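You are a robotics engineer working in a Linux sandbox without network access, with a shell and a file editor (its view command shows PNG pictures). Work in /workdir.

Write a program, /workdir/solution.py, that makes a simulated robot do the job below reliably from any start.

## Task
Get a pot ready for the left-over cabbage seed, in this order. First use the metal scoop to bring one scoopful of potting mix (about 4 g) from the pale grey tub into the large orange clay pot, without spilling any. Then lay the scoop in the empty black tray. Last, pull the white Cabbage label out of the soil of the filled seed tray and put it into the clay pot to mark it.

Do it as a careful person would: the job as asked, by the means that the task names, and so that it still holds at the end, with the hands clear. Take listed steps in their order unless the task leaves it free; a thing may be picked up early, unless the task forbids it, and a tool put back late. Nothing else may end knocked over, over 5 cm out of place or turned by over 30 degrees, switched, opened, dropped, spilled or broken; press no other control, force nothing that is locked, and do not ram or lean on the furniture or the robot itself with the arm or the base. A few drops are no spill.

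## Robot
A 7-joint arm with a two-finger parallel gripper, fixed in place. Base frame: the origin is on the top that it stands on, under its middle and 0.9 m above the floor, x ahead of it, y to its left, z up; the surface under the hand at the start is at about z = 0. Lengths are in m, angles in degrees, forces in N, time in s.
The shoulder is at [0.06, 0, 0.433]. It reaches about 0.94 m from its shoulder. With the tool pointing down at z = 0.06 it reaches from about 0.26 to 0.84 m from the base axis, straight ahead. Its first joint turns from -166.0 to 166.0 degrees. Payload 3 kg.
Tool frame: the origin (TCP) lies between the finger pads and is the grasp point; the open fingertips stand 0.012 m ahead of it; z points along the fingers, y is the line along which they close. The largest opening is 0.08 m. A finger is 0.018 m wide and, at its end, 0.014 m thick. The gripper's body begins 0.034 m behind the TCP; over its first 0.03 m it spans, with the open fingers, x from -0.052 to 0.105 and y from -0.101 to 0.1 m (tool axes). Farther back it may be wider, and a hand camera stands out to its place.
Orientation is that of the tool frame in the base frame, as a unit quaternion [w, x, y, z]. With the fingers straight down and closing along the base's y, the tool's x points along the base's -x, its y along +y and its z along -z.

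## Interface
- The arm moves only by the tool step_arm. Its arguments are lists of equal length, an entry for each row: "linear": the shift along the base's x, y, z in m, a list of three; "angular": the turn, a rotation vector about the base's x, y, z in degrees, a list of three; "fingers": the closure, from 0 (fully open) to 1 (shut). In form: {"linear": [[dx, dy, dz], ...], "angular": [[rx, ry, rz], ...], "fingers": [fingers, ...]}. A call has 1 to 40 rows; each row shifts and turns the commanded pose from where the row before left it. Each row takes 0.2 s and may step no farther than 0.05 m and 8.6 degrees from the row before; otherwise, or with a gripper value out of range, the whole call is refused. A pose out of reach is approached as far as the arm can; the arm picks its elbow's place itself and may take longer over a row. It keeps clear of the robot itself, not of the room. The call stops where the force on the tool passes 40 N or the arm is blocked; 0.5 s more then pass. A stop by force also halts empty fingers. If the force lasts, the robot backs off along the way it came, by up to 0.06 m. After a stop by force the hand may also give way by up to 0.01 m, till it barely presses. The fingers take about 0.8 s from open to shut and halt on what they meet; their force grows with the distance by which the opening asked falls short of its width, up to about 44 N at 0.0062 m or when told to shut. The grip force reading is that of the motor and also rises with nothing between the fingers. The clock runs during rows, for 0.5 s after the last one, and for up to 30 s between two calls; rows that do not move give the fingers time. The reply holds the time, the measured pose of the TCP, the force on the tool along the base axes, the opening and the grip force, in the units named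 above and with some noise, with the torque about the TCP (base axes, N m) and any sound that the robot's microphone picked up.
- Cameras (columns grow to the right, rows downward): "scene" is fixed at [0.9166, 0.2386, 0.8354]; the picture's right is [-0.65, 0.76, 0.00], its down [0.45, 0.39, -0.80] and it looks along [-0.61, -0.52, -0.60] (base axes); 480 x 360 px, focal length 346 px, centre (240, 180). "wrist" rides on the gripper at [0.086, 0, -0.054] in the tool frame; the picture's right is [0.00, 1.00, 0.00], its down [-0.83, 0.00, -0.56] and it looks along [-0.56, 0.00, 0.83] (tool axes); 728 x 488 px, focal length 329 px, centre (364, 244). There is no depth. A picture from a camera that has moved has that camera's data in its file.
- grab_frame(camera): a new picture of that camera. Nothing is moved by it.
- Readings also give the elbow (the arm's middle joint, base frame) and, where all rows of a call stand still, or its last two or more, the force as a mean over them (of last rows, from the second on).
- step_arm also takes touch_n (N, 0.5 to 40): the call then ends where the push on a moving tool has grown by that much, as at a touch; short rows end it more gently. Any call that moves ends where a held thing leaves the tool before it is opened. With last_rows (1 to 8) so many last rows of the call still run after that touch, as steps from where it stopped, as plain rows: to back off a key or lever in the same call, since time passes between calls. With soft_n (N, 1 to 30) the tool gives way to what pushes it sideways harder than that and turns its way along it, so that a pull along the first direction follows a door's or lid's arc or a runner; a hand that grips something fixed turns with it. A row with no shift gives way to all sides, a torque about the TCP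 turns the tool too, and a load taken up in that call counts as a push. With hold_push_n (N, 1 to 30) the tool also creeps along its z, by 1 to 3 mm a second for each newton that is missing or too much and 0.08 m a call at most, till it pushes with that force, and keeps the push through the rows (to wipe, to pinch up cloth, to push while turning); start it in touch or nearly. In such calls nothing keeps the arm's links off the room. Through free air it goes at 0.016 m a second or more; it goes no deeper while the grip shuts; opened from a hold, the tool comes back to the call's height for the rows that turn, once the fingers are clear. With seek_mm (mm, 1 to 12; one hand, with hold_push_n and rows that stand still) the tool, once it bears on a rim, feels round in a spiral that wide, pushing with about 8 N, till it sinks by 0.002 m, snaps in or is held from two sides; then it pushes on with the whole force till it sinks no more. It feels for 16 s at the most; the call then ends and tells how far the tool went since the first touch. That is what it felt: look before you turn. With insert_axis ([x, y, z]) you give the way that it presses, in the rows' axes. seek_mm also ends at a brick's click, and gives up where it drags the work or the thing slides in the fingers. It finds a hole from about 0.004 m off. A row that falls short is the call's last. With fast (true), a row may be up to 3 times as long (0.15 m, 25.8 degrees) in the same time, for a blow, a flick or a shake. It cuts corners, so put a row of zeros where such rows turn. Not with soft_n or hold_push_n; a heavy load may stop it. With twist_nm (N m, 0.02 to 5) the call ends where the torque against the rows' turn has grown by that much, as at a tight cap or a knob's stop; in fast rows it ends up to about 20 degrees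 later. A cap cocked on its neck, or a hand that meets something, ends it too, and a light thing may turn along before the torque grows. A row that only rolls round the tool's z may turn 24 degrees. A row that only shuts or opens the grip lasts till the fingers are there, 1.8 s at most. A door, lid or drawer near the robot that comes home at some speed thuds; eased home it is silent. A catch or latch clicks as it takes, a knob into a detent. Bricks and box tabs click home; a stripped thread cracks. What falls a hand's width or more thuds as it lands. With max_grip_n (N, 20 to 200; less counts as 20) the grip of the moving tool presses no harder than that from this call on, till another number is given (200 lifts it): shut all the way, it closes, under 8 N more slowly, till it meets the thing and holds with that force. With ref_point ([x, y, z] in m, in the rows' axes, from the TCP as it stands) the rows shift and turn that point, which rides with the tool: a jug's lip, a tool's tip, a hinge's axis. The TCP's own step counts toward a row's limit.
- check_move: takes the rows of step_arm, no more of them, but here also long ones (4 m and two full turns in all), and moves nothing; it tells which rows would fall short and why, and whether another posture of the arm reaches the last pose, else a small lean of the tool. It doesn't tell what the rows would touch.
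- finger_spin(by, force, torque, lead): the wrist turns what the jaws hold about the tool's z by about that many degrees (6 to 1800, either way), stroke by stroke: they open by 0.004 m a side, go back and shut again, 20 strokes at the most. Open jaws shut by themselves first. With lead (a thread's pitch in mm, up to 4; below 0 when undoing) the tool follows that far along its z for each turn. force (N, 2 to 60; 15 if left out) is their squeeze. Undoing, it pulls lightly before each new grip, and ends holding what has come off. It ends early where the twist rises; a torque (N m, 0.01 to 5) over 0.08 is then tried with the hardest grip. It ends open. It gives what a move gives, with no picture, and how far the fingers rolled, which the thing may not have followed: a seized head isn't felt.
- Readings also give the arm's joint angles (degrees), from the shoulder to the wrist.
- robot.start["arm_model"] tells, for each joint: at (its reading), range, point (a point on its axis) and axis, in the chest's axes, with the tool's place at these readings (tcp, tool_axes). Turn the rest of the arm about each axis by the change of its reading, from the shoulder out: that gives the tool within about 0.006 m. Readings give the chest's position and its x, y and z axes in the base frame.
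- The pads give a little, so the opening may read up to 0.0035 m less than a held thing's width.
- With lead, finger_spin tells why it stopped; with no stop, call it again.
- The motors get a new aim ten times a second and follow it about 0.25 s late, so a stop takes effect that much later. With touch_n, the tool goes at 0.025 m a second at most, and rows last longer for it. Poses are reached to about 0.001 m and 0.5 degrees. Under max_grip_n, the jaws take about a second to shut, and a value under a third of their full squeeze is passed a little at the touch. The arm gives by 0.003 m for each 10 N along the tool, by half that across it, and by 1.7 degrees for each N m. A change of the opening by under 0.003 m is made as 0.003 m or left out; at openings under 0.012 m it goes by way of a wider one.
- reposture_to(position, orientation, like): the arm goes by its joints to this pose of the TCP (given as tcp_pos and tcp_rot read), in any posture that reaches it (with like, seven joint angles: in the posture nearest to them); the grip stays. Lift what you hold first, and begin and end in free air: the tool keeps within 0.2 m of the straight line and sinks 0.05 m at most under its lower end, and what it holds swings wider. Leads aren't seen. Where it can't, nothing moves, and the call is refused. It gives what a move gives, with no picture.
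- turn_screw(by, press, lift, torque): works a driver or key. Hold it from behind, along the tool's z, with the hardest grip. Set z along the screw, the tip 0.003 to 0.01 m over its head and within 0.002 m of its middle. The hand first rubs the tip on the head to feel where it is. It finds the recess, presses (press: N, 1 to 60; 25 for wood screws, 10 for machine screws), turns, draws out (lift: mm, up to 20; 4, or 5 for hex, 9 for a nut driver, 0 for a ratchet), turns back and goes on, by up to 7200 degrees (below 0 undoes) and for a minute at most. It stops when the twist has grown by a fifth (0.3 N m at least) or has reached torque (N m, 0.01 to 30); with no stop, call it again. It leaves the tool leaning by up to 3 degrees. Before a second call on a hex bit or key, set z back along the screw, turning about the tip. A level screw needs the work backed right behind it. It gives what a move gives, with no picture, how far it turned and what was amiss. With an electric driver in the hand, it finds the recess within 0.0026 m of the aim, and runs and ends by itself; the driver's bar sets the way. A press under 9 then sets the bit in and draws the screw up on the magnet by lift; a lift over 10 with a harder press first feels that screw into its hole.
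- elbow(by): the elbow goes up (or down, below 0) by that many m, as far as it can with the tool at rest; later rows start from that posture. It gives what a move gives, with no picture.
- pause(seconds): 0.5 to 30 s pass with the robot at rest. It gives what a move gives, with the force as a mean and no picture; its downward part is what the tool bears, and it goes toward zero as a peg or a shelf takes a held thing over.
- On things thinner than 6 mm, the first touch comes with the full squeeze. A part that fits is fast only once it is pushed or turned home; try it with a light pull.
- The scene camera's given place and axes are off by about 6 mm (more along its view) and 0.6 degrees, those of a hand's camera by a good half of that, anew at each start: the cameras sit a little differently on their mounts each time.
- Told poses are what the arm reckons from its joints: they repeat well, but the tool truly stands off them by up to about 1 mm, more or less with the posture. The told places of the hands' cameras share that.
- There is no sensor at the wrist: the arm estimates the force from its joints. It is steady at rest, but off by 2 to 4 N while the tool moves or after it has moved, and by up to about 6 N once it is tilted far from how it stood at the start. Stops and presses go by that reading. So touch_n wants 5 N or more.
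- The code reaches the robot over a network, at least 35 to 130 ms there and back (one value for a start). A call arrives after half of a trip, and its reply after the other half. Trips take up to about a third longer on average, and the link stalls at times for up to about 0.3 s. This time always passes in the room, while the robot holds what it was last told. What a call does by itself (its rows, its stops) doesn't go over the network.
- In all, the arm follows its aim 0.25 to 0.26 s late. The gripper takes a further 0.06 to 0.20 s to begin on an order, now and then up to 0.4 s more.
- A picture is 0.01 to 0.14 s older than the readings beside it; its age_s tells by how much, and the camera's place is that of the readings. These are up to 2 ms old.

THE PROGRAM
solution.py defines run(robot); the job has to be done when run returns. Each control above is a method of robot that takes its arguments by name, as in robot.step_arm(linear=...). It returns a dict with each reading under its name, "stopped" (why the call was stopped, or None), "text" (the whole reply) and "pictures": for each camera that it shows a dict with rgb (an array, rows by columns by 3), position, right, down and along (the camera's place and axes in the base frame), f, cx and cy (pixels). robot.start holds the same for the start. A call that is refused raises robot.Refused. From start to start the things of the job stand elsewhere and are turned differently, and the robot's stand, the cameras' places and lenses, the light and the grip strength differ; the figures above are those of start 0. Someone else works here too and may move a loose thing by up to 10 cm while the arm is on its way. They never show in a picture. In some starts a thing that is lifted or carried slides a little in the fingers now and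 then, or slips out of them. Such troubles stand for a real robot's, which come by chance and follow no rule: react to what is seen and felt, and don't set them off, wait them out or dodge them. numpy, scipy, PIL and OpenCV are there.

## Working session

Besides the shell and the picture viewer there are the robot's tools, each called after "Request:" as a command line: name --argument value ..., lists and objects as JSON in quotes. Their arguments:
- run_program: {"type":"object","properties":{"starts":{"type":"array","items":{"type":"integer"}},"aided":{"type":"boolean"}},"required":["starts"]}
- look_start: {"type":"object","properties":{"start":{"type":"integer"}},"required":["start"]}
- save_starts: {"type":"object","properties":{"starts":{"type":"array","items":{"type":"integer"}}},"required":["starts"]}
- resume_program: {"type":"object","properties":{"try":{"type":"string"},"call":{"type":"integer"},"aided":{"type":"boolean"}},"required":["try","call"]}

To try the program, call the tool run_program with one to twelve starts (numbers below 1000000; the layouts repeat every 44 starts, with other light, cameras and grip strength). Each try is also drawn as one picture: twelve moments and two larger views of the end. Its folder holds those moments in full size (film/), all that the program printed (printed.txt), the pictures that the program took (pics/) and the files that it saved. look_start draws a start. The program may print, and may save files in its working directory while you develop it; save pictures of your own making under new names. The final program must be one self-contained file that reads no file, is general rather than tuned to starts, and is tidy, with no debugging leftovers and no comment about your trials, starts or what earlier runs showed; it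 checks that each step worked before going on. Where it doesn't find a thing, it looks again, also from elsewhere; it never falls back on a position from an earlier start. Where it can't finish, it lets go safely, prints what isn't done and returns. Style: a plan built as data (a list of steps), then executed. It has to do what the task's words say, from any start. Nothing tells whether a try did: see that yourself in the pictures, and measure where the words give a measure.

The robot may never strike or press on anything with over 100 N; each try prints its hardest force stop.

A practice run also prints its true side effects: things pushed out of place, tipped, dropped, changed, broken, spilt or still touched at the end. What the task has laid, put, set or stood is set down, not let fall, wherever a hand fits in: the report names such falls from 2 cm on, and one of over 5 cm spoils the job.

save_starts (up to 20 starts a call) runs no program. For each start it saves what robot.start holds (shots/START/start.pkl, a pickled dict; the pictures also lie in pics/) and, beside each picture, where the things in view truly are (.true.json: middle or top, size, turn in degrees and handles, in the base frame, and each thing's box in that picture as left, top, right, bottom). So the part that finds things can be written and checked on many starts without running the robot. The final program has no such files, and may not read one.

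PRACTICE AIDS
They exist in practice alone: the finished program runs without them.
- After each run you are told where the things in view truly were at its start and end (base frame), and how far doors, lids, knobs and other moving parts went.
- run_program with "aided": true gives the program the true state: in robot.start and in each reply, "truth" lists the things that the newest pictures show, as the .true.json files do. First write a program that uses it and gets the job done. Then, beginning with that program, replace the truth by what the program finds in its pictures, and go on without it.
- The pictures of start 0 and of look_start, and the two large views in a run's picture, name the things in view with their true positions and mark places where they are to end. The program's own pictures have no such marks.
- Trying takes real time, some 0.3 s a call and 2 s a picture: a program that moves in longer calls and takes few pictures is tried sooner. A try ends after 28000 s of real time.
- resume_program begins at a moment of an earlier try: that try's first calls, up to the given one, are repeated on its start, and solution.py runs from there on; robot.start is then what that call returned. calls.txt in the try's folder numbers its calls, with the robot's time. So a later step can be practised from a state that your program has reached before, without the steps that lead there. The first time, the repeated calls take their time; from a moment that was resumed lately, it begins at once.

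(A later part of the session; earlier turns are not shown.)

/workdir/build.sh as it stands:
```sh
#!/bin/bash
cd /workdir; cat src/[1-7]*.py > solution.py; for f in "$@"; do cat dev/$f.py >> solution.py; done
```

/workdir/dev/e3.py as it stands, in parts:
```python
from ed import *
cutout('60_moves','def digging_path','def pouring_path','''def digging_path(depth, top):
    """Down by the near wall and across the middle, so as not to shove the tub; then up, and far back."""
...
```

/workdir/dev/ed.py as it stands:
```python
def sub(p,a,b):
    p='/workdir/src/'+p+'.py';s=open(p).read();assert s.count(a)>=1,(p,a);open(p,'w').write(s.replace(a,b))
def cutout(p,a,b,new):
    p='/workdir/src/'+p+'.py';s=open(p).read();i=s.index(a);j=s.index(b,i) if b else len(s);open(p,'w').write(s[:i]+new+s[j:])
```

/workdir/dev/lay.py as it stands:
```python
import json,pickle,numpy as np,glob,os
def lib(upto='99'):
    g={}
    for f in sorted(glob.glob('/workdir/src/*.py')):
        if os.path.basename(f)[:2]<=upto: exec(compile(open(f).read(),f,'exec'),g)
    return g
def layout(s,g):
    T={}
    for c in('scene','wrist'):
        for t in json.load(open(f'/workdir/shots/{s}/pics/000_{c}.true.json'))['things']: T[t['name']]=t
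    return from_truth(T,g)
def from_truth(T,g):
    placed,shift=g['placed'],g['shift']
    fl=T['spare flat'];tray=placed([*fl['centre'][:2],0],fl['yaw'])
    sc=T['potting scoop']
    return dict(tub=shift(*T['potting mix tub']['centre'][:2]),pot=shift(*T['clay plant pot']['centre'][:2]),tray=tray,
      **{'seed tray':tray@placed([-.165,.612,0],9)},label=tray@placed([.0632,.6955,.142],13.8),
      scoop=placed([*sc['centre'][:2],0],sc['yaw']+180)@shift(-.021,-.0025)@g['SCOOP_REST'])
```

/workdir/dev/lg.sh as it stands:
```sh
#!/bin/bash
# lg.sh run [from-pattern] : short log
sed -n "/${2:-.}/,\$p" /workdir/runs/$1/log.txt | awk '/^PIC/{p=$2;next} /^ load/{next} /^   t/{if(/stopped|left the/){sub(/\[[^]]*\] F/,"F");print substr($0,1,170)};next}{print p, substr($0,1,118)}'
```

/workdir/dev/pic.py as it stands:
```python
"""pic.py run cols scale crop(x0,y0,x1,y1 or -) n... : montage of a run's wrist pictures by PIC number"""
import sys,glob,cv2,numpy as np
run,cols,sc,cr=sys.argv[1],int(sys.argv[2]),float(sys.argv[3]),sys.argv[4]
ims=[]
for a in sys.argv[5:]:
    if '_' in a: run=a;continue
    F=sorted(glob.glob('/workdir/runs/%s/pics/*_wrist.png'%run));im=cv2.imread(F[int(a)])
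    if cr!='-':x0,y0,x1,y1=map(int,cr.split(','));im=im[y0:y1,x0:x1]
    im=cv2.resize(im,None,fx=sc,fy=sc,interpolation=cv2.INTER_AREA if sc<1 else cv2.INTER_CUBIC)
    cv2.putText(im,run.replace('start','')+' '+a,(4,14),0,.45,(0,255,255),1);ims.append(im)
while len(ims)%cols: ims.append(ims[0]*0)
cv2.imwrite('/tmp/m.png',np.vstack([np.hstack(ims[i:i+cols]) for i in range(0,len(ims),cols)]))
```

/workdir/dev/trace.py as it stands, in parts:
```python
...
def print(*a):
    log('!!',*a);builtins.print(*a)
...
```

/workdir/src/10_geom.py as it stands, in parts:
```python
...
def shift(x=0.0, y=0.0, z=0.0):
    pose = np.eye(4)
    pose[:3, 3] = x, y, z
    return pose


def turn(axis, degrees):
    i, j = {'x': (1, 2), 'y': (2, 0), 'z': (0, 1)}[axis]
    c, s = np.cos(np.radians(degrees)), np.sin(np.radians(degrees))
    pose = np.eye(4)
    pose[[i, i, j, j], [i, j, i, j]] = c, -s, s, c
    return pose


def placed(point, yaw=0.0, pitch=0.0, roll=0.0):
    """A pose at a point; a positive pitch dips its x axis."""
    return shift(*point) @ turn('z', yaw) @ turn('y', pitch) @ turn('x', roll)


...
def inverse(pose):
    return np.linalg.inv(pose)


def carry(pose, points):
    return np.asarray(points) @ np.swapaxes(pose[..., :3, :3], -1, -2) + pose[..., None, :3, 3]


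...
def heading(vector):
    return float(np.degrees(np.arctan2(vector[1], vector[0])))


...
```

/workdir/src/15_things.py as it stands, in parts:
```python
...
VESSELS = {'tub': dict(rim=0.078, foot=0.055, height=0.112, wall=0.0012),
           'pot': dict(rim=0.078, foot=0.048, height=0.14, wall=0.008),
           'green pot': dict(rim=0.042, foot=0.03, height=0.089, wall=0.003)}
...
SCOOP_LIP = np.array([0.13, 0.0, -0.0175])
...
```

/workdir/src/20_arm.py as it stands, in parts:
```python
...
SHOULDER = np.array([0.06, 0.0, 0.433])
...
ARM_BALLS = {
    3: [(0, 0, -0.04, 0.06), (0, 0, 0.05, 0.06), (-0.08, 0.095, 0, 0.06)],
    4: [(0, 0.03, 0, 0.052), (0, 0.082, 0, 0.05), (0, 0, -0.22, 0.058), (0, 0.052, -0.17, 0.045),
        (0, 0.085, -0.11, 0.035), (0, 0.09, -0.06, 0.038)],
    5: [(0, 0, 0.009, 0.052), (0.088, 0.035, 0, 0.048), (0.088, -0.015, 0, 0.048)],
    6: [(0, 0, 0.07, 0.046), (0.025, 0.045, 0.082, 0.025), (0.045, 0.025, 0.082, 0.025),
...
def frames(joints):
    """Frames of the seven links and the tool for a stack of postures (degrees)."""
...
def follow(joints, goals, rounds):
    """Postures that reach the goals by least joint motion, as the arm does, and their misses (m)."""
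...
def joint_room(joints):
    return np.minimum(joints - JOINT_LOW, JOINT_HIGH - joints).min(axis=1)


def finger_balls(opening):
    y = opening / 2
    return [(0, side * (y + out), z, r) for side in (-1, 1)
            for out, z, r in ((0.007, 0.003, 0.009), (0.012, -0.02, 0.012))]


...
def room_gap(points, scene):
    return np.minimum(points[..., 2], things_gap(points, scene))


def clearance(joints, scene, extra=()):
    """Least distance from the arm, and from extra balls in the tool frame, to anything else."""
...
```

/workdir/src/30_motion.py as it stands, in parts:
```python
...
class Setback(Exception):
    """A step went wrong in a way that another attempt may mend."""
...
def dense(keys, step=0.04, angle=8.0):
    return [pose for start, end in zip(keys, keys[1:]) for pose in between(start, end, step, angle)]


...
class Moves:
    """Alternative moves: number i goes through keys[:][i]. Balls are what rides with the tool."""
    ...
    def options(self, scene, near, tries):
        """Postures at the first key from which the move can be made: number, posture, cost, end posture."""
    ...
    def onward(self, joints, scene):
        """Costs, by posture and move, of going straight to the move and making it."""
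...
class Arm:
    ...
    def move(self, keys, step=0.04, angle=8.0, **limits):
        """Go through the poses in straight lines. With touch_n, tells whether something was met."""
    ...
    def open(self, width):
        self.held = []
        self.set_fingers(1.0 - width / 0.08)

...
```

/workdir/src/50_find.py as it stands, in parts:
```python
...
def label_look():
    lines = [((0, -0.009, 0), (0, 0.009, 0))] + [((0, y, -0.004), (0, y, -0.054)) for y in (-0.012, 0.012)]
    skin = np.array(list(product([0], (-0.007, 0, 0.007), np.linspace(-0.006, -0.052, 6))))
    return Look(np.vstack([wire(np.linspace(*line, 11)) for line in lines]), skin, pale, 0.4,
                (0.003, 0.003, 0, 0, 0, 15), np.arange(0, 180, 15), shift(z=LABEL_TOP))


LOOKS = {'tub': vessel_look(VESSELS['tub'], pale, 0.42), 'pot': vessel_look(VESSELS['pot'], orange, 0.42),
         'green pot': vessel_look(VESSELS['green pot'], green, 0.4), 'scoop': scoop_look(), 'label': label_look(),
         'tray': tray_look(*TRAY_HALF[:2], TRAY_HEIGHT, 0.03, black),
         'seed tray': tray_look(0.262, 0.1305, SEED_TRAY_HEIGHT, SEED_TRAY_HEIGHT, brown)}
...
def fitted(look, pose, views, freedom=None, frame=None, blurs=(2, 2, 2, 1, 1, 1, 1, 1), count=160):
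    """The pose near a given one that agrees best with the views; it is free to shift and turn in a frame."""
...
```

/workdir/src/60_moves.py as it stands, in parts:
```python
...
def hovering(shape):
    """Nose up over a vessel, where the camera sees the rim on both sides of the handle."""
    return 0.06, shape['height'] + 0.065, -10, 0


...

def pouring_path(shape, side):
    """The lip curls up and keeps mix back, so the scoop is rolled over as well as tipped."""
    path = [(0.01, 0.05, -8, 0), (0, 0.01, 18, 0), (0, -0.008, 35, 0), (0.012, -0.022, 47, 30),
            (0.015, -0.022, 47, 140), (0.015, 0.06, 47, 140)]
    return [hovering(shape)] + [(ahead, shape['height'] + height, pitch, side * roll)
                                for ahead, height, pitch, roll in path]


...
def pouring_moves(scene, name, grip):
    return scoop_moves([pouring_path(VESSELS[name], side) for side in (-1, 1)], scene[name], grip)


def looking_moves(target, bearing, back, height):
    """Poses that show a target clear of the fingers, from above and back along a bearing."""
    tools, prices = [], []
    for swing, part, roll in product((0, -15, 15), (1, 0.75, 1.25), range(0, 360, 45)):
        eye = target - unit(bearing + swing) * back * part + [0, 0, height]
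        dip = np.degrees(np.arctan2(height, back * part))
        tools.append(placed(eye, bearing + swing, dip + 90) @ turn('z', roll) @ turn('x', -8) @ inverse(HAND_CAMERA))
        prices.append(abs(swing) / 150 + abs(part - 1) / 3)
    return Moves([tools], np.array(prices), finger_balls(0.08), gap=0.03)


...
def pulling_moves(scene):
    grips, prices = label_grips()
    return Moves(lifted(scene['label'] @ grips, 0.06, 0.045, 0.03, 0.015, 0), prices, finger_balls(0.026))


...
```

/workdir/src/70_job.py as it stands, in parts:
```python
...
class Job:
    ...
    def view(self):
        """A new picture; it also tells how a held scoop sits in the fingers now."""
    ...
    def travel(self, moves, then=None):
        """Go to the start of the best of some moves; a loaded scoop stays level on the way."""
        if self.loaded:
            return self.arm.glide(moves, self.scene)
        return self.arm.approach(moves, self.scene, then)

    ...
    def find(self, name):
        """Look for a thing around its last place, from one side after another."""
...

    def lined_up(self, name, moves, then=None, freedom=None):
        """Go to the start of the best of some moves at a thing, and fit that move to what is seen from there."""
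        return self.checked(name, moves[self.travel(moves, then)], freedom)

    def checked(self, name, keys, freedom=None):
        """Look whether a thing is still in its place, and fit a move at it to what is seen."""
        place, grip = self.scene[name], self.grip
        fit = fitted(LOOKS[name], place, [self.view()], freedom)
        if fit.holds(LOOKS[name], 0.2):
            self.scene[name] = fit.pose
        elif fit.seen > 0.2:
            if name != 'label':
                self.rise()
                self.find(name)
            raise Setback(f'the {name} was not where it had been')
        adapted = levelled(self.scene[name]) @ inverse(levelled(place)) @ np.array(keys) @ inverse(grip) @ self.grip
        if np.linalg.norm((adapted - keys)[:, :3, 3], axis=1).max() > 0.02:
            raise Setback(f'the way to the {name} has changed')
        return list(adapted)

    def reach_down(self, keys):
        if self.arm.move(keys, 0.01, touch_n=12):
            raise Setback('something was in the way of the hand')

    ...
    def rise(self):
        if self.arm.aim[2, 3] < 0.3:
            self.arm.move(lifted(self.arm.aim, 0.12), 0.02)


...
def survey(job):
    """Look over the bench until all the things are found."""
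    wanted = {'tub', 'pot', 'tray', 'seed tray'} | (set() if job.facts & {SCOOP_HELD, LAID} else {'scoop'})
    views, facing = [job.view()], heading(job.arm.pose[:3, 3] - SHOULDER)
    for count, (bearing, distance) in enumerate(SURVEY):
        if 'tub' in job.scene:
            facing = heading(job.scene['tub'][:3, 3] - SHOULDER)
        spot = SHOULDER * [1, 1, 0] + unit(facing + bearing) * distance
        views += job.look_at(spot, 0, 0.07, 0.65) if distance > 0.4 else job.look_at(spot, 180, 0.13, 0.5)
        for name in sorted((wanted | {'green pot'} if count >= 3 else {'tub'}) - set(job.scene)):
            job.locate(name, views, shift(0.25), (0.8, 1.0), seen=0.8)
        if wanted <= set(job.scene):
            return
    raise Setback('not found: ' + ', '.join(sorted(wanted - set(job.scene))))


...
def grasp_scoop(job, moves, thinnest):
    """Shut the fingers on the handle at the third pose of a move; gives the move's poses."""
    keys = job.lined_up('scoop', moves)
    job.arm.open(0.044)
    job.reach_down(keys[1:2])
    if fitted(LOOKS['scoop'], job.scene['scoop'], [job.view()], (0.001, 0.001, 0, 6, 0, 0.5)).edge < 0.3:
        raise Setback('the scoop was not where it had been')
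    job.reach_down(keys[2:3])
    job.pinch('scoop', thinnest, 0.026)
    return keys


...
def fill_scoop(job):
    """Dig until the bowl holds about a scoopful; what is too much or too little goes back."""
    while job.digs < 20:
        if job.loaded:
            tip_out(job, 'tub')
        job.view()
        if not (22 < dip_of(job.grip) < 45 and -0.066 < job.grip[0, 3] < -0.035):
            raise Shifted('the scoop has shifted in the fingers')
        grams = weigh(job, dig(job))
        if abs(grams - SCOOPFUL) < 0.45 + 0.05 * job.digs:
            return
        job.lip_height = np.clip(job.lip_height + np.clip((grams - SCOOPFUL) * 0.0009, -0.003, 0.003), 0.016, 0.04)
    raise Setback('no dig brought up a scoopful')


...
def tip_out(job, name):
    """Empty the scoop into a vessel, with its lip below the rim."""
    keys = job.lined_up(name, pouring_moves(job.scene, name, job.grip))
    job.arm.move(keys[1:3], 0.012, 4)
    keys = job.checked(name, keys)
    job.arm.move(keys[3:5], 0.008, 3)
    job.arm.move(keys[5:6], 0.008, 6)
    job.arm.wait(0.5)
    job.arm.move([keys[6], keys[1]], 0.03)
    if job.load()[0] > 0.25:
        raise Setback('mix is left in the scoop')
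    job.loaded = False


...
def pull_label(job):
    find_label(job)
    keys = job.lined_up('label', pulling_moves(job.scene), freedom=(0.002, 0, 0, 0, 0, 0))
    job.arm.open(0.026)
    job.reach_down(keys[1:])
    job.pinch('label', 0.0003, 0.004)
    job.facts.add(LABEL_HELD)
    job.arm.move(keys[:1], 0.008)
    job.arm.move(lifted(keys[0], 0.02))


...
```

View /tmp/m.png

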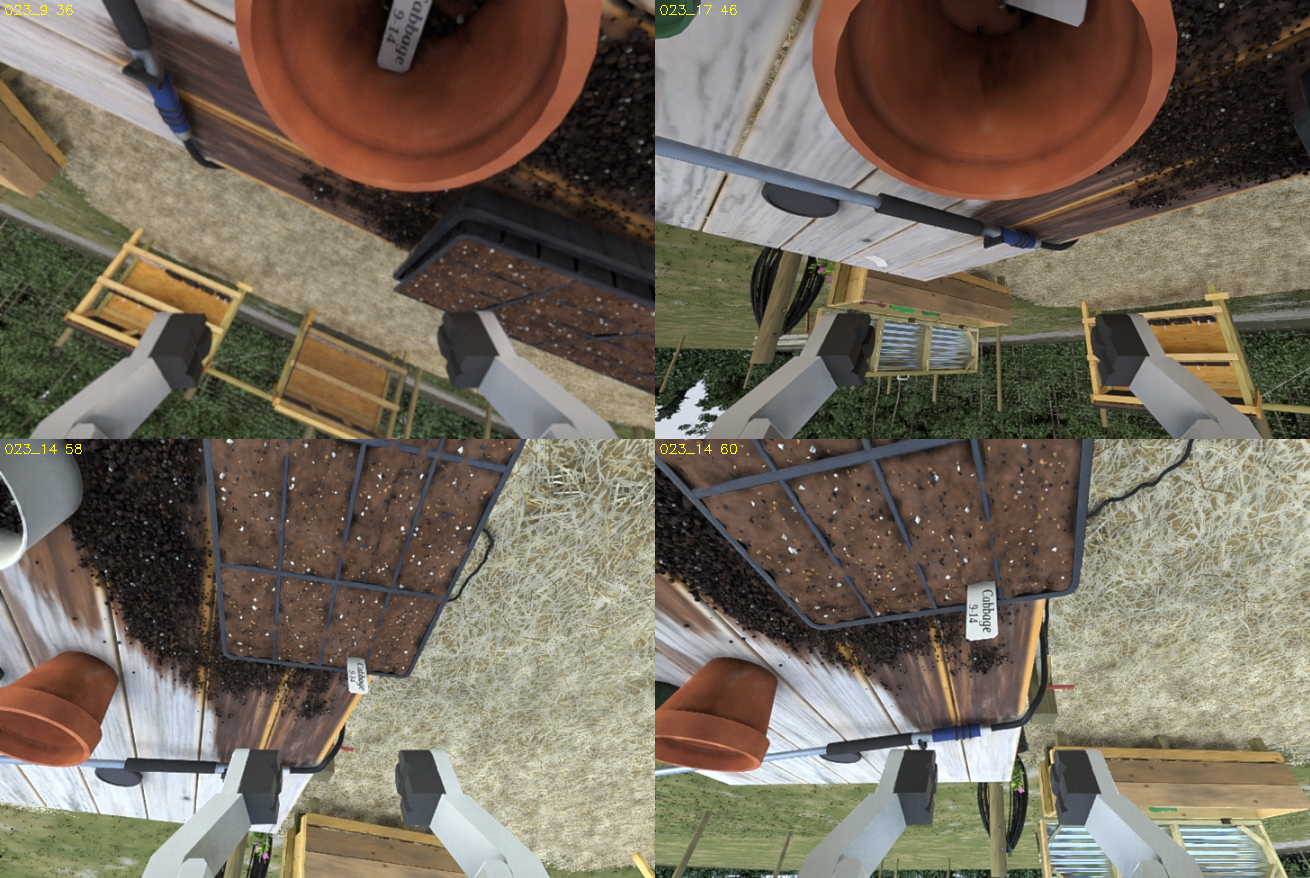

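```bash
cd /workdir && grep -B3 'something was' runs/023_start19/log.txt | cut -c1-140;  grep -B7 'something was' runs/023_start19/log.txt | grep '^   t'| cut -c1-140; awk '$2>216 && $2<226' runs/023_start0/calls.txt; cd dev; cat > t22.py <<'EOF'
from lay import *
g=lib();globals().update(g)
sc=layout(0,g);j=np.array([17.8, 58.2, -32.5, 91.1, -19.6, 94.1, -38.0])
j2=np.array([22.4, 57.2, -37.5, 91.2, -28.0, 107.0, -43.2])
grip=inverse(placed([0.4796,-0.2478,0.2891],-147.1,-30.6,.6))@frames(j2[None])[0,7]
m=pouring_moves(sc,'pot',grip)
print(m.onward(j[None],sc).round(2));print(m.onward(j2[None],sc).round(2))
i,J,c,a=m.options(sc,j,900)
for k in range(8):print(i[k],J[k].round(),c[k].round(2))
EOF
python3 t22.py
```

```text
PIC 9
 fitted scoop [0.2601 -0.0087 0.0246 y-82.3 p0.2 r-10.7] e0.83 t0.98 s0.90 moved 0.5
   t 55.0 [0.2527, 0.0447, 0.0281] [26.9, 42.4, 5.2, 148.7, -56.5, 49.9, -16.0] F [0.5, 0.3, -1.0] w 0.044 stopped in row 4: the force on th
!! bring_scoop_into_reach: something was in the way of the hand
   t 48.0 [0.2523, 0.0454, 0.1356] [23.8, 17.8, 11.5, 160.7, -45.1, 57.6, -28.4] F [0.7, 0.0, -1.5] w 0.044  
   t 51.4 [0.2524, 0.0446, 0.0656] [25.6, 34.2, 7.1, 153.4, -53.4, 52.2, -19.5] F [0.6, 1.0, -2.9] w 0.044  
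   t 52.4 [0.2524, 0.0445, 0.0657] [25.6, 34.2, 7.1, 153.4, -53.4, 52.2, -19.5] F [0.5, 1.2, -2.7] w 0.044  
   t 55.0 [0.2527, 0.0447, 0.0281] [26.9, 42.4, 5.2, 148.7, -56.5, 49.9, -16.0] F [0.5, 0.3, -1.0] w 0.044 stopped in row 4: the force on th
156 216.7 s step_arm
157 217.1 s check_move
158 218.1 s step_arm
159 219.1 s pause
160 219.1 s grab_frame
161 222.2 s step_arm
162 223.3 s pause
163 223.3 s grab_frame
[[inf inf inf inf inf inf inf inf inf inf inf inf inf inf inf inf inf inf
  inf inf inf inf inf inf inf inf inf inf inf inf]]
[[inf inf inf inf inf inf inf inf inf inf inf inf inf inf inf inf inf inf
  inf inf inf inf inf inf inf inf inf inf inf inf]]
7 [-36.  66. -21.  67. -60.  60. -57.] 0.18
7 [-41.  64. -12.  66. -69.  64. -55.] 0.18
7 [-33.  67. -25.  67. -56.  58. -58.] 0.18
7 [-32.  67. -27.  67. -55.  58. -58.] 0.19
22 [-95.  63.  13.  68.  70.  61.  55.] 0.19
22 [-94.  63.  12.  68.  70.  61.  55.] 0.19
7 [-44.  64.  -7.  66. -73.  66. -55.] 0.19
22 [-90.  63.   6.  68.  76.  65.  54.] 0.21
```

```bash
cd /workdir/dev; cat >> t22.py <<'EOF'
def why(j,path,balls):
    j=j[None]
    for n,G in enumerate(path):
        a,miss=follow(j,G[None],3);fr=clearance(a,sc,balls)[0];rm=joint_room(a)[0];st=np.abs(a-j).max()
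        if miss[0]>1e-3 or fr<.008 or rm<2.5 or st>24: return n,len(path),'miss %.4f free %.3f room %.1f stride %.0f'%(miss[0],fr,rm,st),a[0].round()
        j=a
    return 'ok'
for k in sorted(set(i))[:14]:
    print(k,why(j,dense([frames(j[None])[0,7],*m[k]]),m.balls))
sc=layout(19,g);j=np.array([[26.9, 42.4, 5.2, 148.7, -56.5, 49.9, -16.0]])
ch=frames(j);print(ch[0,7].round(3))
for link,balls in ARM_BALLS.items():
    b=np.array(list(balls)+(finger_balls(.044) if link==7 else []));p=carry(ch[0,link],b[:,:3]);gp=room_gap(p,sc)-b[:,3];k=gp.argmin();print(link,k,p[k].round(3),gp[k].round(4))
EOF
python3 t22.py | tail -24; grep -n "t 52.4\|t 55.0" ../runs/023_start19/log.txt | head -3; grep -A3 'fitted scoop' ../runs/022_start19/log.txt | sed -n '5,9p' | cut -c1-140
```

```text
7 [-36.  66. -21.  67. -60.  60. -57.] 0.18
7 [-41.  64. -12.  66. -69.  64. -55.] 0.18
7 [-33.  67. -25.  67. -56.  58. -58.] 0.18
7 [-32.  67. -27.  67. -55.  58. -58.] 0.19
22 [-95.  63.  13.  68.  70.  61.  55.] 0.19
22 [-94.  63.  12.  68.  70.  61.  55.] 0.19
7 [-44.  64.  -7.  66. -73.  66. -55.] 0.19
22 [-90.  63.   6.  68.  76.  65.  54.] 0.21
7 (39, 43, 'miss 0.0000 free 0.072 room 0.5 stride 12', array([ -3.,  98., -79.,  89.,  49.,  15.,  26.]))
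9 (36, 43, 'miss 0.0000 free 0.061 room 2.2 stride 6', array([-46.,  52.,  -9.,  96.,  43., -31., -60.]))
10 (42, 43, 'miss 0.0000 free 0.067 room 2.4 stride 3', array([ -45.,   37.,  -12.,   93.,  -85.,   52., -207.]))
12 (15, 43, 'miss 0.0000 free 0.073 room 0.3 stride 8', array([ -21.,   51.,  -45.,   98., -164.,    3.,   28.]))
19 (7, 45, 'miss 0.0000 free 0.052 room 32.7 stride 28', array([  13.,   60.,  -61.,  122., -131.,   21.,   21.]))
20 (7, 47, 'miss 0.0000 free 0.043 room 38.0 stride 27', array([  17.,   61.,  -62.,  124., -126.,   21.,   18.]))
22 (7, 49, 'miss 0.0000 free 0.039 room 38.5 stride 25', array([  20.,   60.,  -62.,  125., -121.,   21.,   14.]))
[[ 0.39  -0.908 -0.153  0.252]
 [-0.597 -0.123 -0.793  0.045]
 [ 0.701  0.401 -0.59   0.028]
 [ 0.     0.     0.     1.   ]]
3 0 [0.28  0.165 0.613] 0.203
4 1 [0.215 0.159 0.235] 0.0982
5 1 [0.29  0.236 0.171] 0.0814
6 4 [0.332 0.158 0.062] 0.042
7 16 [0.278 0.046 0.014] 0.0055
35:   t 52.4 [0.2524, 0.0445, 0.0657] [25.6, 34.2, 7.1, 153.4, -53.4, 52.2, -19.5] F [0.5, 1.2, -2.7] w 0.044  
38:   t 55.0 [0.2527, 0.0447, 0.0281] [26.9, 42.4, 5.2, 148.7, -56.5, 49.9, -16.0] F [0.5, 0.3, -1.0] w 0.044 stopped in row 4: the force on the tool changed by as much as was asked; the commanded pose now lies on the row's line, as far along as the tool got 
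--
 fitted scoop [0.2598 -0.0088 0.0246 y-82.2 p0.2 r-11.0] e0.83 t0.98 s0.91 moved 0.1
   t 52.5 [0.253, 0.0439, 0.0275] [27.1, 42.5, 5.1, 148.7, -57.2, 49.8, -14.9] F [-0.5, -0.6, 5.6] w 0.0436  
   t 53.5 [0.253, 0.0439, 0.0258] [26.8, 42.6, 5.0, 148.7, -57.5, 49.3, -15.2] F [0.6, -0.6, -2.3] w 0.022  
   t 54.8 [0.2781, 0.114, 0.0413] [24.7, 41.4, 12.1, 140.1, -39.4, 57.3, -18.8] F [-0.1, -0.4, -3.2] w 0.0 stopped in row 5: the held thing 
```

```bash
cd /workdir/dev && cat > e5.py <<'EOF'
from ed import *
cutout('60_moves','def pouring_path','def looking_moves','''def pouring_path(shape, over):
    """The lip curls up and keeps mix back, so the scoop is rolled over as well as tipped."""
    path = [(0.01, 0.05, -8, 0), (0, 0.01, 18, 0), (0, -0.008, 35, 0), (0.012, -0.022, 47, np.copysign(30, over)),
            (0.015, -0.022, 47, over), (0.015, 0.06, 47, over)]
    return [hovering(shape)] + [(ahead, shape['height'] + height, pitch, roll) for ahead, height, pitch, roll in path]


def scoop_moves(paths, place, grip, prices=0.0):
    """Each of the paths at a place, from every side that faces the robot."""
    yaws = heading(place[:3, 3] - SHOULDER) + np.arange(-105, 106, 15)
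    keys = [[placed(place[:3, 3], yaw) @ placed((ahead, 0, height), 0, pitch)
             @ shift(*-SCOOP_LIP) @ turn('x', roll) @ grip for ahead, height, pitch, roll in path]
            for yaw, path in product(yaws, paths)]
    return Moves(np.swapaxes(keys, 0, 1), np.resize(prices, len(keys)), finger_balls(0.022), gap=0.008)


def pouring_moves(scene, name, grip, rolls=(-140, 140)):
    paths = [pouring_path(VESSELS[name], over) for over in rolls]
    return scoop_moves(paths, scene[name], grip, (140 - np.abs(rolls)) / 50)


''')
sub('70_job',"keys = job.lined_up(name, pouring_moves(job.scene, name, job.grip))","keys = job.lined_up(name, pouring_moves(job.scene, name, job.grip, (-140, -115, 115, 140)))")
sub('70_job',"if self.arm.move(keys, 0.01, touch_n=12):","if self.arm.move(keys, 0.01, touch_n=12) and np.linalg.norm((self.arm.pose - keys[-1])[:3, 3]) > 0.004:")
sub('70_job',"seen=0.8)","seen=0.65)")
sub('70_job',"< 0.45 + 0.05 * job.digs:","< min(0.45 + 0.04 * job.digs, 0.75):")
sub('50_find',"skin, pale, 0.4,","skin, pale, 0.5,")
sub('70_job','''        elif fit.seen > 0.2:
            if name != 'label':
                self.rise()
                self.find(name)
''','''        elif fit.seen > 0.2:
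            self.rise()
            self.find(name)
''')
sub('70_job','''    def lined_up(self, name, moves, then=None, freedom=None):''','''    def lined_up(self, name, moves, then=None):''')
sub('70_job','moves[self.travel(moves, then)], freedom)','moves[self.travel(moves, then)])')
sub('70_job','def checked(self, name, keys, freedom=None):','def checked(self, name, keys):')
sub('70_job','fit = fitted(LOOKS[name], place, [self.view()], freedom)','fit = fitted(LOOKS[name], place, [self.view()])')
sub('70_job','''    keys = job.lined_up('label', pulling_moves(job.scene), freedom=(0.002, 0, 0, 0, 0, 0))
''','''    moves = pulling_moves(job.scene)
    keys = moves[job.travel(moves)]
''')
EOF
python3 e5.py; cd ..; ./build.sh trace; python3 -c "import solution"; rm -f log.txt; grep -h 'fitted label.*s1.00' runs/02[1-3]*/log.txt | awk '{print $NF}' | tr '\n' ' '
```

```text
1.8 0.8 0.2 0.1 0.5 0.6 0.7 0.3 1.1 0.5 1.2 0.3 0.6 0.3 1.0 0.1 0.4 0.9 0.2 1.8 0.9 
```

```bash
cd /workdir/dev && cat > e6.py <<'EOF'
from ed import *
sub('70_job','''    if fitted(LOOKS['scoop'], job.scene['scoop'], [job.view()], (0.001, 0.001, 0, 6, 0, 0.5)).edge < 0.3:
        raise Setback('the scoop was not where it had been')
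''','''    job.confirm('scoop')
''')
sub('70_job','''    def reach_down(self, keys):''','''    def confirm(self, name):
        """A last look at a thing before the fingers go round it."""
        fit = fitted(LOOKS[name], self.scene[name], [self.view()], (0.0015, 0.001, 0, 4, 0, 0.5))
        if fit.seen > 0.2 and fit.edge < 0.28:
            raise Setback(f'the {name} was not where it had been')

    def reach_down(self, keys):''')
sub('70_job','''    keys = moves[job.travel(moves)]
    job.arm.open(0.026)''','''    keys = moves[job.travel(moves)]
    job.confirm('label')
    job.arm.open(0.026)''')
EOF
python3 e6.py; cd ..; ./build.sh trace; python3 -c "import solution"; rm -f log.txt
```

```text
(no output)
```

Request:
run_program --starts '[12,21,22,23,24,25,26,28,29,30,31]'

```text
start 12: the program ran to its end; ended at 607 s after 464 calls; force stops 0; side effects: none; picture: runs/024_start12/film.png
truly, at the start (base frame, m): potting scoop middle [0.227, -0.141, 0.021], turned -66.0 degrees; potting mix tub middle [0.544, -0.232, 0.056], turned 34.0 degrees; clay plant pot middle [0.808, -0.449, 0.07], turned 146.0 degrees; spare flat middle [0.453, -0.537, 0.029], turned -45.0 degrees; cabbage label middle [0.988, -0.089, 0.09], turned -36.0 degrees
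truly, at the end (base frame, m): potting scoop middle [0.546, -0.574, 0.025], turned 150.0 degrees; potting mix tub middle [0.543, -0.233, 0.056], turned 34.0 degrees; clay plant pot middle [0.808, -0.449, 0.07], turned 146.0 degrees; spare flat middle [0.454, -0.541, 0.029], turned -45.0 degrees; cabbage label middle [0.988, -0.089, 0.09], turned -36.0 degrees; cabbage cell insert middle [0.769, 0.012, 0.043], turned -36.0 degrees; cabbage seed tray middle [0.769, 0.012, 0.029], turned -36.0 degrees
fill_scoop: it slipped out of the fingers
(w 6.3 h 26) (w 4.8 h 28) (w 2.8 h 29) (w 1.4 h 28) (w 4.6 h 25) pull_label: it is out of reach
pull_label: it is out of reach
pull_label: it is out of reach
pull_label: it is out of reach
pull_label: it is out of reach
pull_label: it is out of reach
Not done: label in hand, label in the pot, hand clear

start 21: the program ran to its end; ended at 400 s after 283 calls; force stops 0; side effects: none; picture: runs/024_start21/film.png
truly, at the start (base frame, m): potting scoop middle [0.21, -0.023, 0.021], turned 101.0 degrees; potting mix tub middle [0.345, -0.484, 0.056], turned -86.0 degrees; clay plant pot middle [0.304, -0.698, 0.07], turned 169.0 degrees; spare flat middle [0.04, -0.5, 0.029], turned -90.0 degrees; cabbage label middle [0.735, -0.562, 0.09], turned -81.0 degrees
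truly, at the end (base frame, m): potting scoop middle [0.042, -0.419, 0.025], turned -90.0 degrees; potting mix tub middle [0.345, -0.484, 0.056], turned -86.0 degrees; clay plant pot middle [0.304, -0.698, 0.07], turned 169.0 degrees; spare flat middle [0.04, -0.5, 0.029], turned -90.0 degrees; green plant pot middle [0.15, -0.85, 0.044], turned -90.0 degrees
truly, parts that move: wand valve turns from 0 (shut) to 90 (open) degrees: -0 at the start, -0 to -0 on the way, -0 at the end
(w 5.2 h 26) (w 3.0 h 27) (w 2.8 h 26) (w 4.1 h 25) Done.

start 22: the program ran to its end; ended at 418 s after 317 calls; force stops 0; side effects: none; picture: runs/024_start22/film.png
truly, at the start (base frame, m): potting scoop middle [0.158, 0.269, 0.021], turned -25.0 degrees; potting mix tub middle [0.474, 0.258, 0.056], turned 0.0 degrees; clay plant pot middle [0.871, 0.305, 0.07], turned 26.0 degrees; spare flat middle [0.55, -0.06, 0.029], turned 0.0 degrees; cabbage label middle [0.612, 0.635, 0.09], turned 9.0 degrees
truly, at the end (base frame, m): potting scoop middle [0.504, -0.063, 0.025], turned 0.0 degrees; potting mix tub middle [0.474, 0.258, 0.056], turned 0.0 degrees; clay plant pot middle [0.871, 0.305, 0.07], turned 26.0 degrees; spare flat middle [0.55, -0.06, 0.029], turned 0.0 degrees; cabbage label middle [0.871, 0.314, 0.031], turned 155.0 degrees; green plant pot middle [0.9, 0.05, 0.044], turned 0.0 degrees; watering wand middle [1.089, 0.213, 0.058], turned 0.0 degrees
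truly, parts that move: wand valve turns from 0 (shut) to 90 (open) degrees: -0 at the start, -0 to -0 on the way, -0 at the end
(w 8.8 h 26) (w 2.7 h 29) (w 4.6 h 28) put_label_in_pot: the pot was not where it had been
put_label_in_pot: the pot was not where it had been
put_label_in_pot: the pot was not where it had been
put_label_in_pot: the pot was not where it had been
put_label_in_pot: the pot was not where it had been
Done.

start 23: the program ran to its end; ended at 332 s after 245 calls; force stops 0; side effects: none; picture: runs/024_start23/film.png
truly, at the start (base frame, m): potting scoop middle [0.37, 0.248, 0.021], turned -94.0 degrees; potting mix tub middle [0.593, 0.198, 0.056], turned 109.0 degrees; clay plant pot middle [0.918, 0.221, 0.07], turned -137.0 degrees; spare flat middle [0.6, -0.06, 0.029], turned 0.0 degrees; cabbage label middle [0.662, 0.635, 0.09], turned 9.0 degrees
truly, at the end (base frame, m): potting scoop middle [0.516, -0.063, 0.025], turned 0.0 degrees; potting mix tub middle [0.593, 0.198, 0.056], turned 109.0 degrees; clay plant pot middle [0.918, 0.221, 0.07], turned -137.0 degrees; spare flat middle [0.6, -0.06, 0.029], turned 0.0 degrees; cabbage label middle [0.92, 0.224, 0.03], turned 57.0 degrees; green plant pot middle [0.95, 0.05, 0.044], turned 0.0 degrees
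truly, parts that move: wand valve turns from 0 (shut) to 90 (open) degrees: -0 at the start, -0 to -0 on the way, -0 at the end
(w 7.0 h 26) (w 4.1 h 29) pull_label: it slipped out of the fingers
Done.

start 24: the program ran to its end; ended at 442 s after 312 calls; force stops 0; side effects: none; picture: runs/024_start24/film.png
truly, at the start (base frame, m): potting scoop middle [0.185, -0.078, 0.021], turned -129.0 degrees; potting mix tub middle [0.55, -0.365, 0.056], turned 122.0 degrees; clay plant pot middle [0.741, -0.462, 0.07], turned 129.0 degrees; spare flat middle [0.382, -0.537, 0.029], turned -45.0 degrees; cabbage label middle [0.917, -0.089, 0.09], turned -36.0 degrees
truly, at the end (base frame, m): potting scoop middle [0.463, -0.579, 0.025], turned 150.0 degrees; potting mix tub middle [0.55, -0.365, 0.056], turned 122.0 degrees; clay plant pot middle [0.741, -0.462, 0.07], turned 129.0 degrees; spare flat middle [0.382, -0.537, 0.029], turned -45.0 degrees; cabbage label middle [0.736, -0.463, 0.029], turned 135.0 degrees; green plant pot middle [0.707, -0.707, 0.044], turned -45.0 degrees
truly, parts that move: wand valve turns from 0 (shut) to 90 (open) degrees: -0 at the start, -0 to -0 on the way, -0 at the end
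(w 5.5 h 26) (w 2.6 h 27) (w 1.0 h 26) (w 3.8 h 23) Done.

start 25: the program ran to its end; ended at 867 s after 602 calls; force stops 0; side effects: none; picture: runs/024_start25/film.png
truly, at the start (base frame, m): potting scoop middle [0.464, -0.218, 0.021], turned -123.0 degrees; potting mix tub middle [0.615, -0.33, 0.056], turned 143.0 degrees; clay plant pot middle [0.786, -0.501, 0.07], turned -97.0 degrees; spare flat middle [0.382, -0.537, 0.029], turned -45.0 degrees; cabbage label middle [0.917, -0.089, 0.09], turned -36.0 degrees; cabbage cell insert middle [0.698, 0.012, 0.043], turned -36.0 degrees
truly, at the end (base frame, m): potting scoop middle [0.463, -0.565, 0.025], turned 149.0 degrees; potting mix tub middle [0.615, -0.333, 0.056], turned 144.0 degrees; clay plant pot middle [0.786, -0.501, 0.07], turned -97.0 degrees; spare flat middle [0.382, -0.537, 0.029], turned -45.0 degrees; cabbage label middle [0.781, -0.502, 0.029], turned 141.0 degrees; green plant pot middle [0.707, -0.707, 0.044], turned -45.0 degrees
truly, parts that move: wand valve turns from 0 (shut) to 90 (open) degrees: -0 at the start, -0 to -0 on the way, -0 at the end
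bring_scoop_into_reach: the scoop was not where it had been
bring_scoop_into_reach: the scoop was not where it had been
bring_scoop_into_reach: the scoop was not where it had been
(w 9.5 h 26) (w 7.0 h 29) (w 6.3 h 32) (w 6.0 h 34) (w 1.3 h 35) (w 2.2 h 33) (w 1.0 h 31) (w 2.9 h 28) (w 5.8 h 27) (w 3.4 h 29) pull_label: it slipped out of the fingers
Done.

start 26: the program ran to its end; ended at 221 s after 168 calls; force stops 0; side effects: none; picture: runs/024_start26/film.png
truly, at the start (base frame, m): potting scoop middle [0.398, 0.002, 0.021], turned 1.0 degrees; potting mix tub middle [0.581, -0.161, 0.056], turned 122.0 degrees; clay plant pot middle [0.845, -0.402, 0.07], turned -167.0 degrees; spare flat middle [0.382, -0.396, 0.029], turned -45.0 degrees; cabbage label middle [0.917, 0.053, 0.09], turned -36.0 degrees; cabbage cell insert middle [0.698, 0.154, 0.043], turned -36.0 degrees; cabbage seed tray middle [0.698, 0.154, 0.029], turned -36.0 degrees
truly, at the end (base frame, m): potting scoop middle [0.32, -0.34, 0.025], turned -45.0 degrees; potting mix tub middle [0.581, -0.161, 0.056], turned 122.0 degrees; clay plant pot middle [0.845, -0.402, 0.07], turned -167.0 degrees; spare flat middle [0.382, -0.396, 0.029], turned -45.0 degrees; cabbage label middle [0.838, -0.405, 0.031], turned 141.0 degrees; green plant pot middle [0.707, -0.565, 0.044], turned -45.0 degrees; watering wand middle [0.956, -0.584, 0.058], turned -45.0 degrees; wand valve middle [1.134, -0.36, 0.054], turned to -0.0 degrees (shut 0.0, open 90.0)
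truly, parts that move: wand valve turns from 0 (shut) to 90 (open) degrees: -0 at the start, -0 to -0 on the way, -0 at the end
(w 4.2 h 26) Done.

start 28: the program ran to its end; ended at 655 s after 460 calls; force stops 0; side effects: none; picture: runs/024_start28/film.png
truly, at the start (base frame, m): potting scoop middle [0.327, 0.178, 0.021], turned 98.0 degrees; potting mix tub middle [0.525, 0.178, 0.056], turned -57.0 degrees; clay plant pot middle [0.863, 0.243, 0.07], turned -65.0 degrees; spare flat middle [0.55, -0.11, 0.029], turned 0.0 degrees; cabbage label middle [0.612, 0.585, 0.09], turned 9.0 degrees; cabbage cell insert middle [0.385, 0.502, 0.043], turned 9.0 degrees; cabbage seed tray middle [0.385, 0.502, 0.029], turned 9.0 degrees
truly, at the end (base frame, m): potting scoop middle [0.467, -0.107, 0.025], turned -1.0 degrees; potting mix tub middle [0.525, 0.178, 0.056], turned -57.0 degrees; clay plant pot middle [0.864, 0.243, 0.07], turned -65.0 degrees; spare flat middle [0.55, -0.11, 0.029], turned 0.0 degrees; cabbage label middle [0.862, 0.243, 0.035], turned 155.0 degrees; green plant pot middle [0.9, 0.0, 0.044], turned 0.0 degrees; wand valve middle [1.056, 0.447, 0.054], turned to -0.0 degrees (shut 0.0, open 90.0); watering wand middle [1.089, 0.163, 0.058], turned 0.0 degrees
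truly, parts that move: wand valve turns from 0 (shut) to 90 (open) degrees: -0 at the start, -0 to -0 on the way, -0 at the end
bring_scoop_into_reach: it slipped out of the fingers
(w 5.3 h 26) (w 3.5 h 27) (w 3.0 h 27) (w 2.6 h 26) (w 2.2 h 24) (w 5.5 h 22) (w 4.5 h 24) put_label_in_pot: the pot was not where it had been
put_label_in_pot: the pot was not where it had been
Done.

start 29: the program ran to its end; ended at 418 s after 293 calls; force stops 0; side effects: none; picture: runs/024_start29/film.png
truly, at the start (base frame, m): potting scoop middle [0.264, 0.276, 0.021], turned 162.0 degrees; potting mix tub middle [0.601, 0.198, 0.056], turned 70.0 degrees; clay plant pot middle [0.907, 0.223, 0.07], turned 70.0 degrees; spare flat middle [0.6, -0.06, 0.029], turned 0.0 degrees; cabbage label middle [0.662, 0.635, 0.09], turned 9.0 degrees
truly, at the end (base frame, m): potting scoop middle [0.519, -0.058, 0.025], turned 0.0 degrees; potting mix tub middle [0.601, 0.198, 0.056], turned 70.0 degrees; clay plant pot middle [0.907, 0.223, 0.07], turned 70.0 degrees; spare flat middle [0.6, -0.06, 0.029], turned 0.0 degrees; cabbage label middle [0.916, 0.229, 0.04], turned -17.0 degrees; green plant pot middle [0.95, 0.05, 0.044], turned 0.0 degrees; watering wand middle [1.139, 0.213, 0.058], turned 0.0 degrees
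truly, parts that move: wand valve turns from 0 (shut) to 90 (open) degrees: -0 at the start, -0 to -0 on the way, -0 at the end
(w 7.0 h 26) (w 3.3 h 29) (w 1.5 h 28) (w 4.6 h 26) Done.

start 30: the program ran to its end; ended at 562 s after 386 calls; force stops 0; side effects: none; picture: runs/024_start30/film.png
truly, at the start (base frame, m): potting scoop middle [0.341, 0.233, 0.021], turned -121.0 degrees; potting mix tub middle [0.573, 0.196, 0.056], turned -16.0 degrees; clay plant pot middle [0.91, 0.234, 0.07], turned -154.0 degrees; spare flat middle [0.6, -0.06, 0.029], turned 0.0 degrees; cabbage label middle [0.662, 0.635, 0.09], turned 9.0 degrees
truly, at the end (base frame, m): potting scoop middle [0.512, -0.072, 0.025], turned 0.0 degrees; potting mix tub middle [0.573, 0.196, 0.056], turned -16.0 degrees; clay plant pot middle [0.91, 0.234, 0.07], turned -154.0 degrees; spare flat middle [0.6, -0.06, 0.029], turned 0.0 degrees; cabbage label middle [0.91, 0.23, 0.029], turned -58.0 degrees; green plant pot middle [0.95, 0.05, 0.044], turned 0.0 degrees; watering wand middle [1.139, 0.213, 0.058], turned 0.0 degrees
truly, parts that move: wand valve turns from 0 (shut) to 90 (open) degrees: -0 at the start, -0 to -0 on the way, -0 at the end
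(w 5.7 h 26) (w 3.0 h 27) (w 3.1 h 26) (w 2.4 h 25) (w 1.9 h 24) (w 3.8 h 22) Done.

start 31: the program ran to its end; ended at 337 s after 241 calls; force stops 0; side effects: none; picture: runs/024_start31/film.png
truly, at the start (base frame, m): potting scoop middle [0.295, 0.047, 0.021], turned 135.0 degrees; potting mix tub middle [0.547, -0.328, 0.056], turned -85.0 degrees; clay plant pot middle [0.744, -0.488, 0.07], turned -105.0 degrees; spare flat middle [0.382, -0.537, 0.029], turned -45.0 degrees; cabbage label middle [0.917, -0.089, 0.09], turned -36.0 degrees; cabbage cell insert middle [0.698, 0.012, 0.043], turned -36.0 degrees; cabbage seed tray middle [0.698, 0.012, 0.029], turned -36.0 degrees
truly, at the end (base frame, m): potting scoop middle [0.406, -0.517, 0.025], turned 150.0 degrees; potting mix tub middle [0.547, -0.328, 0.056], turned -85.0 degrees; clay plant pot middle [0.744, -0.488, 0.07], turned -105.0 degrees; spare flat middle [0.382, -0.537, 0.029], turned -45.0 degrees; cabbage label middle [0.739, -0.486, 0.029], turned 108.0 degrees; green plant pot middle [0.707, -0.707, 0.044], turned -45.0 degrees
truly, parts that move: wand valve turns from 0 (shut) to 90 (open) degrees: -0 at the start, -0 to -0 on the way, -0 at the end
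(w 6.9 h 26) (w 3.8 h 29) Done.
```

```bash
cd /workdir && dev/lg.sh 024_start22 put_label | head -9 | cut -c1-110;  dev/lg.sh 024_start22 put_label | tail -6 | cut -c1-110; dev/lg.sh 024_start28 put_label | head -4 | cut -c1-110; echo 25; dev/lg.sh 024_start25 bring | head -24 | cut -c1-110; echo 12; dev/lg.sh 024_start12 take_scoop | head -14 | cut -c1-150
```

```text
 ## put_label_in_pot  t 298.9 lip 0.0278
54  fitted pot [0.8753 0.3065 0.0000 y0.0 p-0.0 r0.0] e0.69 t0.97 s0.69 moved 4.0
55  fitted pot [0.8767 0.3044 0.0000 y0.0 p-0.0 r0.0] e0.37 t0.98 s0.86 moved 2.5
56  found pot [0.8725 0.3061 0.0000 y0.0 p-0.0 r0.0] e0.67 t0.94 s1.00
56 !! put_label_in_pot: the pot was not where it had been
56 ## put_label_in_pot  t 316.7 lip 0.0278
57  fitted pot [0.8747 0.3071 0.0000 y0.0 p-0.0 r0.0] e0.58 t0.97 s0.74 moved 2.5
58  fitted pot [0.8738 0.3098 0.0000 y0.0 p-0.0 r0.0] e0.37 t0.98 s0.93 moved 2.8
59  found pot [0.8740 0.3064 0.0000 y0.0 p-0.0 r0.0] e0.65 t0.97 s1.00
69  fitted pot [0.8747 0.3072 0.0000 y0.0 p-0.0 r0.0] e0.60 t0.97 s0.74 moved 1.2
70  fitted pot [0.8808 0.3087 0.0000 y0.0 p-0.0 r0.0] e0.42 t0.90 s1.00 moved 6.3
71  label shows False
72  label shows True
72 ## move_clear  t 416.3 lip 0.0278
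72 !! Done.
 ## put_label_in_pot  t 599.2 lip 0.0238
100  fitted pot [0.8521 0.2424 0.0000 y0.0 p-0.0 r0.0] e0.35 t0.58 s0.65 moved 10.2
101  found pot [0.8642 0.2417 0.0000 y0.0 p-0.0 r0.0] e0.96 t0.98 s1.00
101 !! put_label_in_pot: the pot was not where it had been
25
 ## bring_scoop_into_reach  t 18.5 lip 0.0260
7  found scoop [0.4536 -0.2376 0.0246 y57.5 p-0.3 r-14.9] e0.91 t0.93 s1.00
7 ## fetch_scoop  t 32.3 lip 0.0260
8  fitted scoop [0.4535 -0.2362 0.0246 y57.6 p-0.3 r-10.6] e0.84 t0.77 s1.00 moved 1.4
9  fitted scoop [0.4527 -0.2388 0.0246 y58.0 p-0.3 r-15.0] e0.09 t0.01 s0.75 moved 2.7
9 !! bring_scoop_into_reach: the scoop was not where it had been
9 ## bring_scoop_into_reach  t 49.5 lip 0.0260
10  found scoop [0.5329 -0.2426 0.0246 y50.2 p0.0 r-0.5] e0.76 t0.76 s1.00
10 ## fetch_scoop  t 54.7 lip 0.0260
10 ## draw_scoop  t 54.7 lip 0.0260
11  fitted scoop [0.5351 -0.2473 0.0246 y42.3 p1.1 r14.5] e0.43 t0.98 s1.00 moved 5.2
12  found scoop [0.5320 -0.2430 0.0246 y49.8 p0.0 r-0.8] e0.77 t0.88 s1.00
12 !! bring_scoop_into_reach: the scoop was not where it had been
12 ## bring_scoop_into_reach  t 69.2 lip 0.0260
13  found scoop [0.5318 -0.2427 0.0246 y49.9 p-0.0 r0.4] e0.77 t0.92 s1.00
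13 ## fetch_scoop  t 72.1 lip 0.0260
13 ## draw_scoop  t 72.1 lip 0.0260
14  fitted scoop [0.5340 -0.2473 0.0246 y42.1 p0.9 r13.7] e0.45 t0.98 s1.00 moved 5.1
15  found scoop [0.5317 -0.2428 0.0246 y49.5 p-0.0 r0.4] e0.77 t0.91 s1.00
15 !! bring_scoop_into_reach: the scoop was not where it had been
15 ## bring_scoop_into_reach  t 86.1 lip 0.0260
16  found scoop [0.5317 -0.2427 0.0246 y49.4 p0.0 r-0.7] e0.78 t0.89 s1.00
16 ## fetch_scoop  t 89.0 lip 0.0260
17  fitted scoop [0.5291 -0.2423 0.0246 y50.0 p0.0 r-6.8] e0.93 t0.98 s0.75 moved 2.6
12
 ## take_scoop  t 35.6 lip 0.0260
8  fitted scoop [0.2380 -0.1614 0.0246 y113.9 p0.6 r-9.6] e0.65 t0.89 s1.00 moved 0.9
9  fitted scoop [0.2377 -0.1609 0.0246 y113.9 p0.6 r-12.4] e0.73 t0.87 s0.96 moved 0.6
9 ## fill_scoop  t 50.7 lip 0.0260
10  hand [0.2375 -0.1613 0.1345 y114.0 p0.6 r-13.2] e0.88 t0.98 s0.47 grip [-0.0438 -0.0001  0.001 ] dip 37.2
10 ## dig  t 51.7 lip 0.0260
   t 57.9 [0.3305, -0.1837, 0.1462] F [-2.9, 0.5, -3.5] w 0.0 stopped in row 6: the held thing left the tool; the commanded pose is now the measured o
10 !! fill_scoop: it slipped out of the fingers
10 ## bring_scoop_into_reach  t 60.8 lip 0.0260
11  found scoop [0.3371 -0.1599 0.0246 y164.8 p0.1 r-10.5] e0.81 t0.98 s1.00
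11 ## fetch_scoop  t 63.4 lip 0.0260
12  fitted scoop [0.3368 -0.1596 0.0246 y164.5 p0.1 r-6.8] e0.80 t0.95 s0.58 moved 0.4
13  fitted scoop [0.3370 -0.1589 0.0246 y163.6 p0.1 r-3.0] e0.67 t0.95 s0.56 moved 0.7
14  found scoop [0.3441 0.1643 0.0246 y-133.6 p-0.0 r-2.0] e0.82 t0.98 s1.00
```

```bash
cd /workdir && python3 dev/pic.py 024_start22 3 0.62 - 54 55 56 024_start28 100 024_start25 10 11
```

```text
(no output)
```

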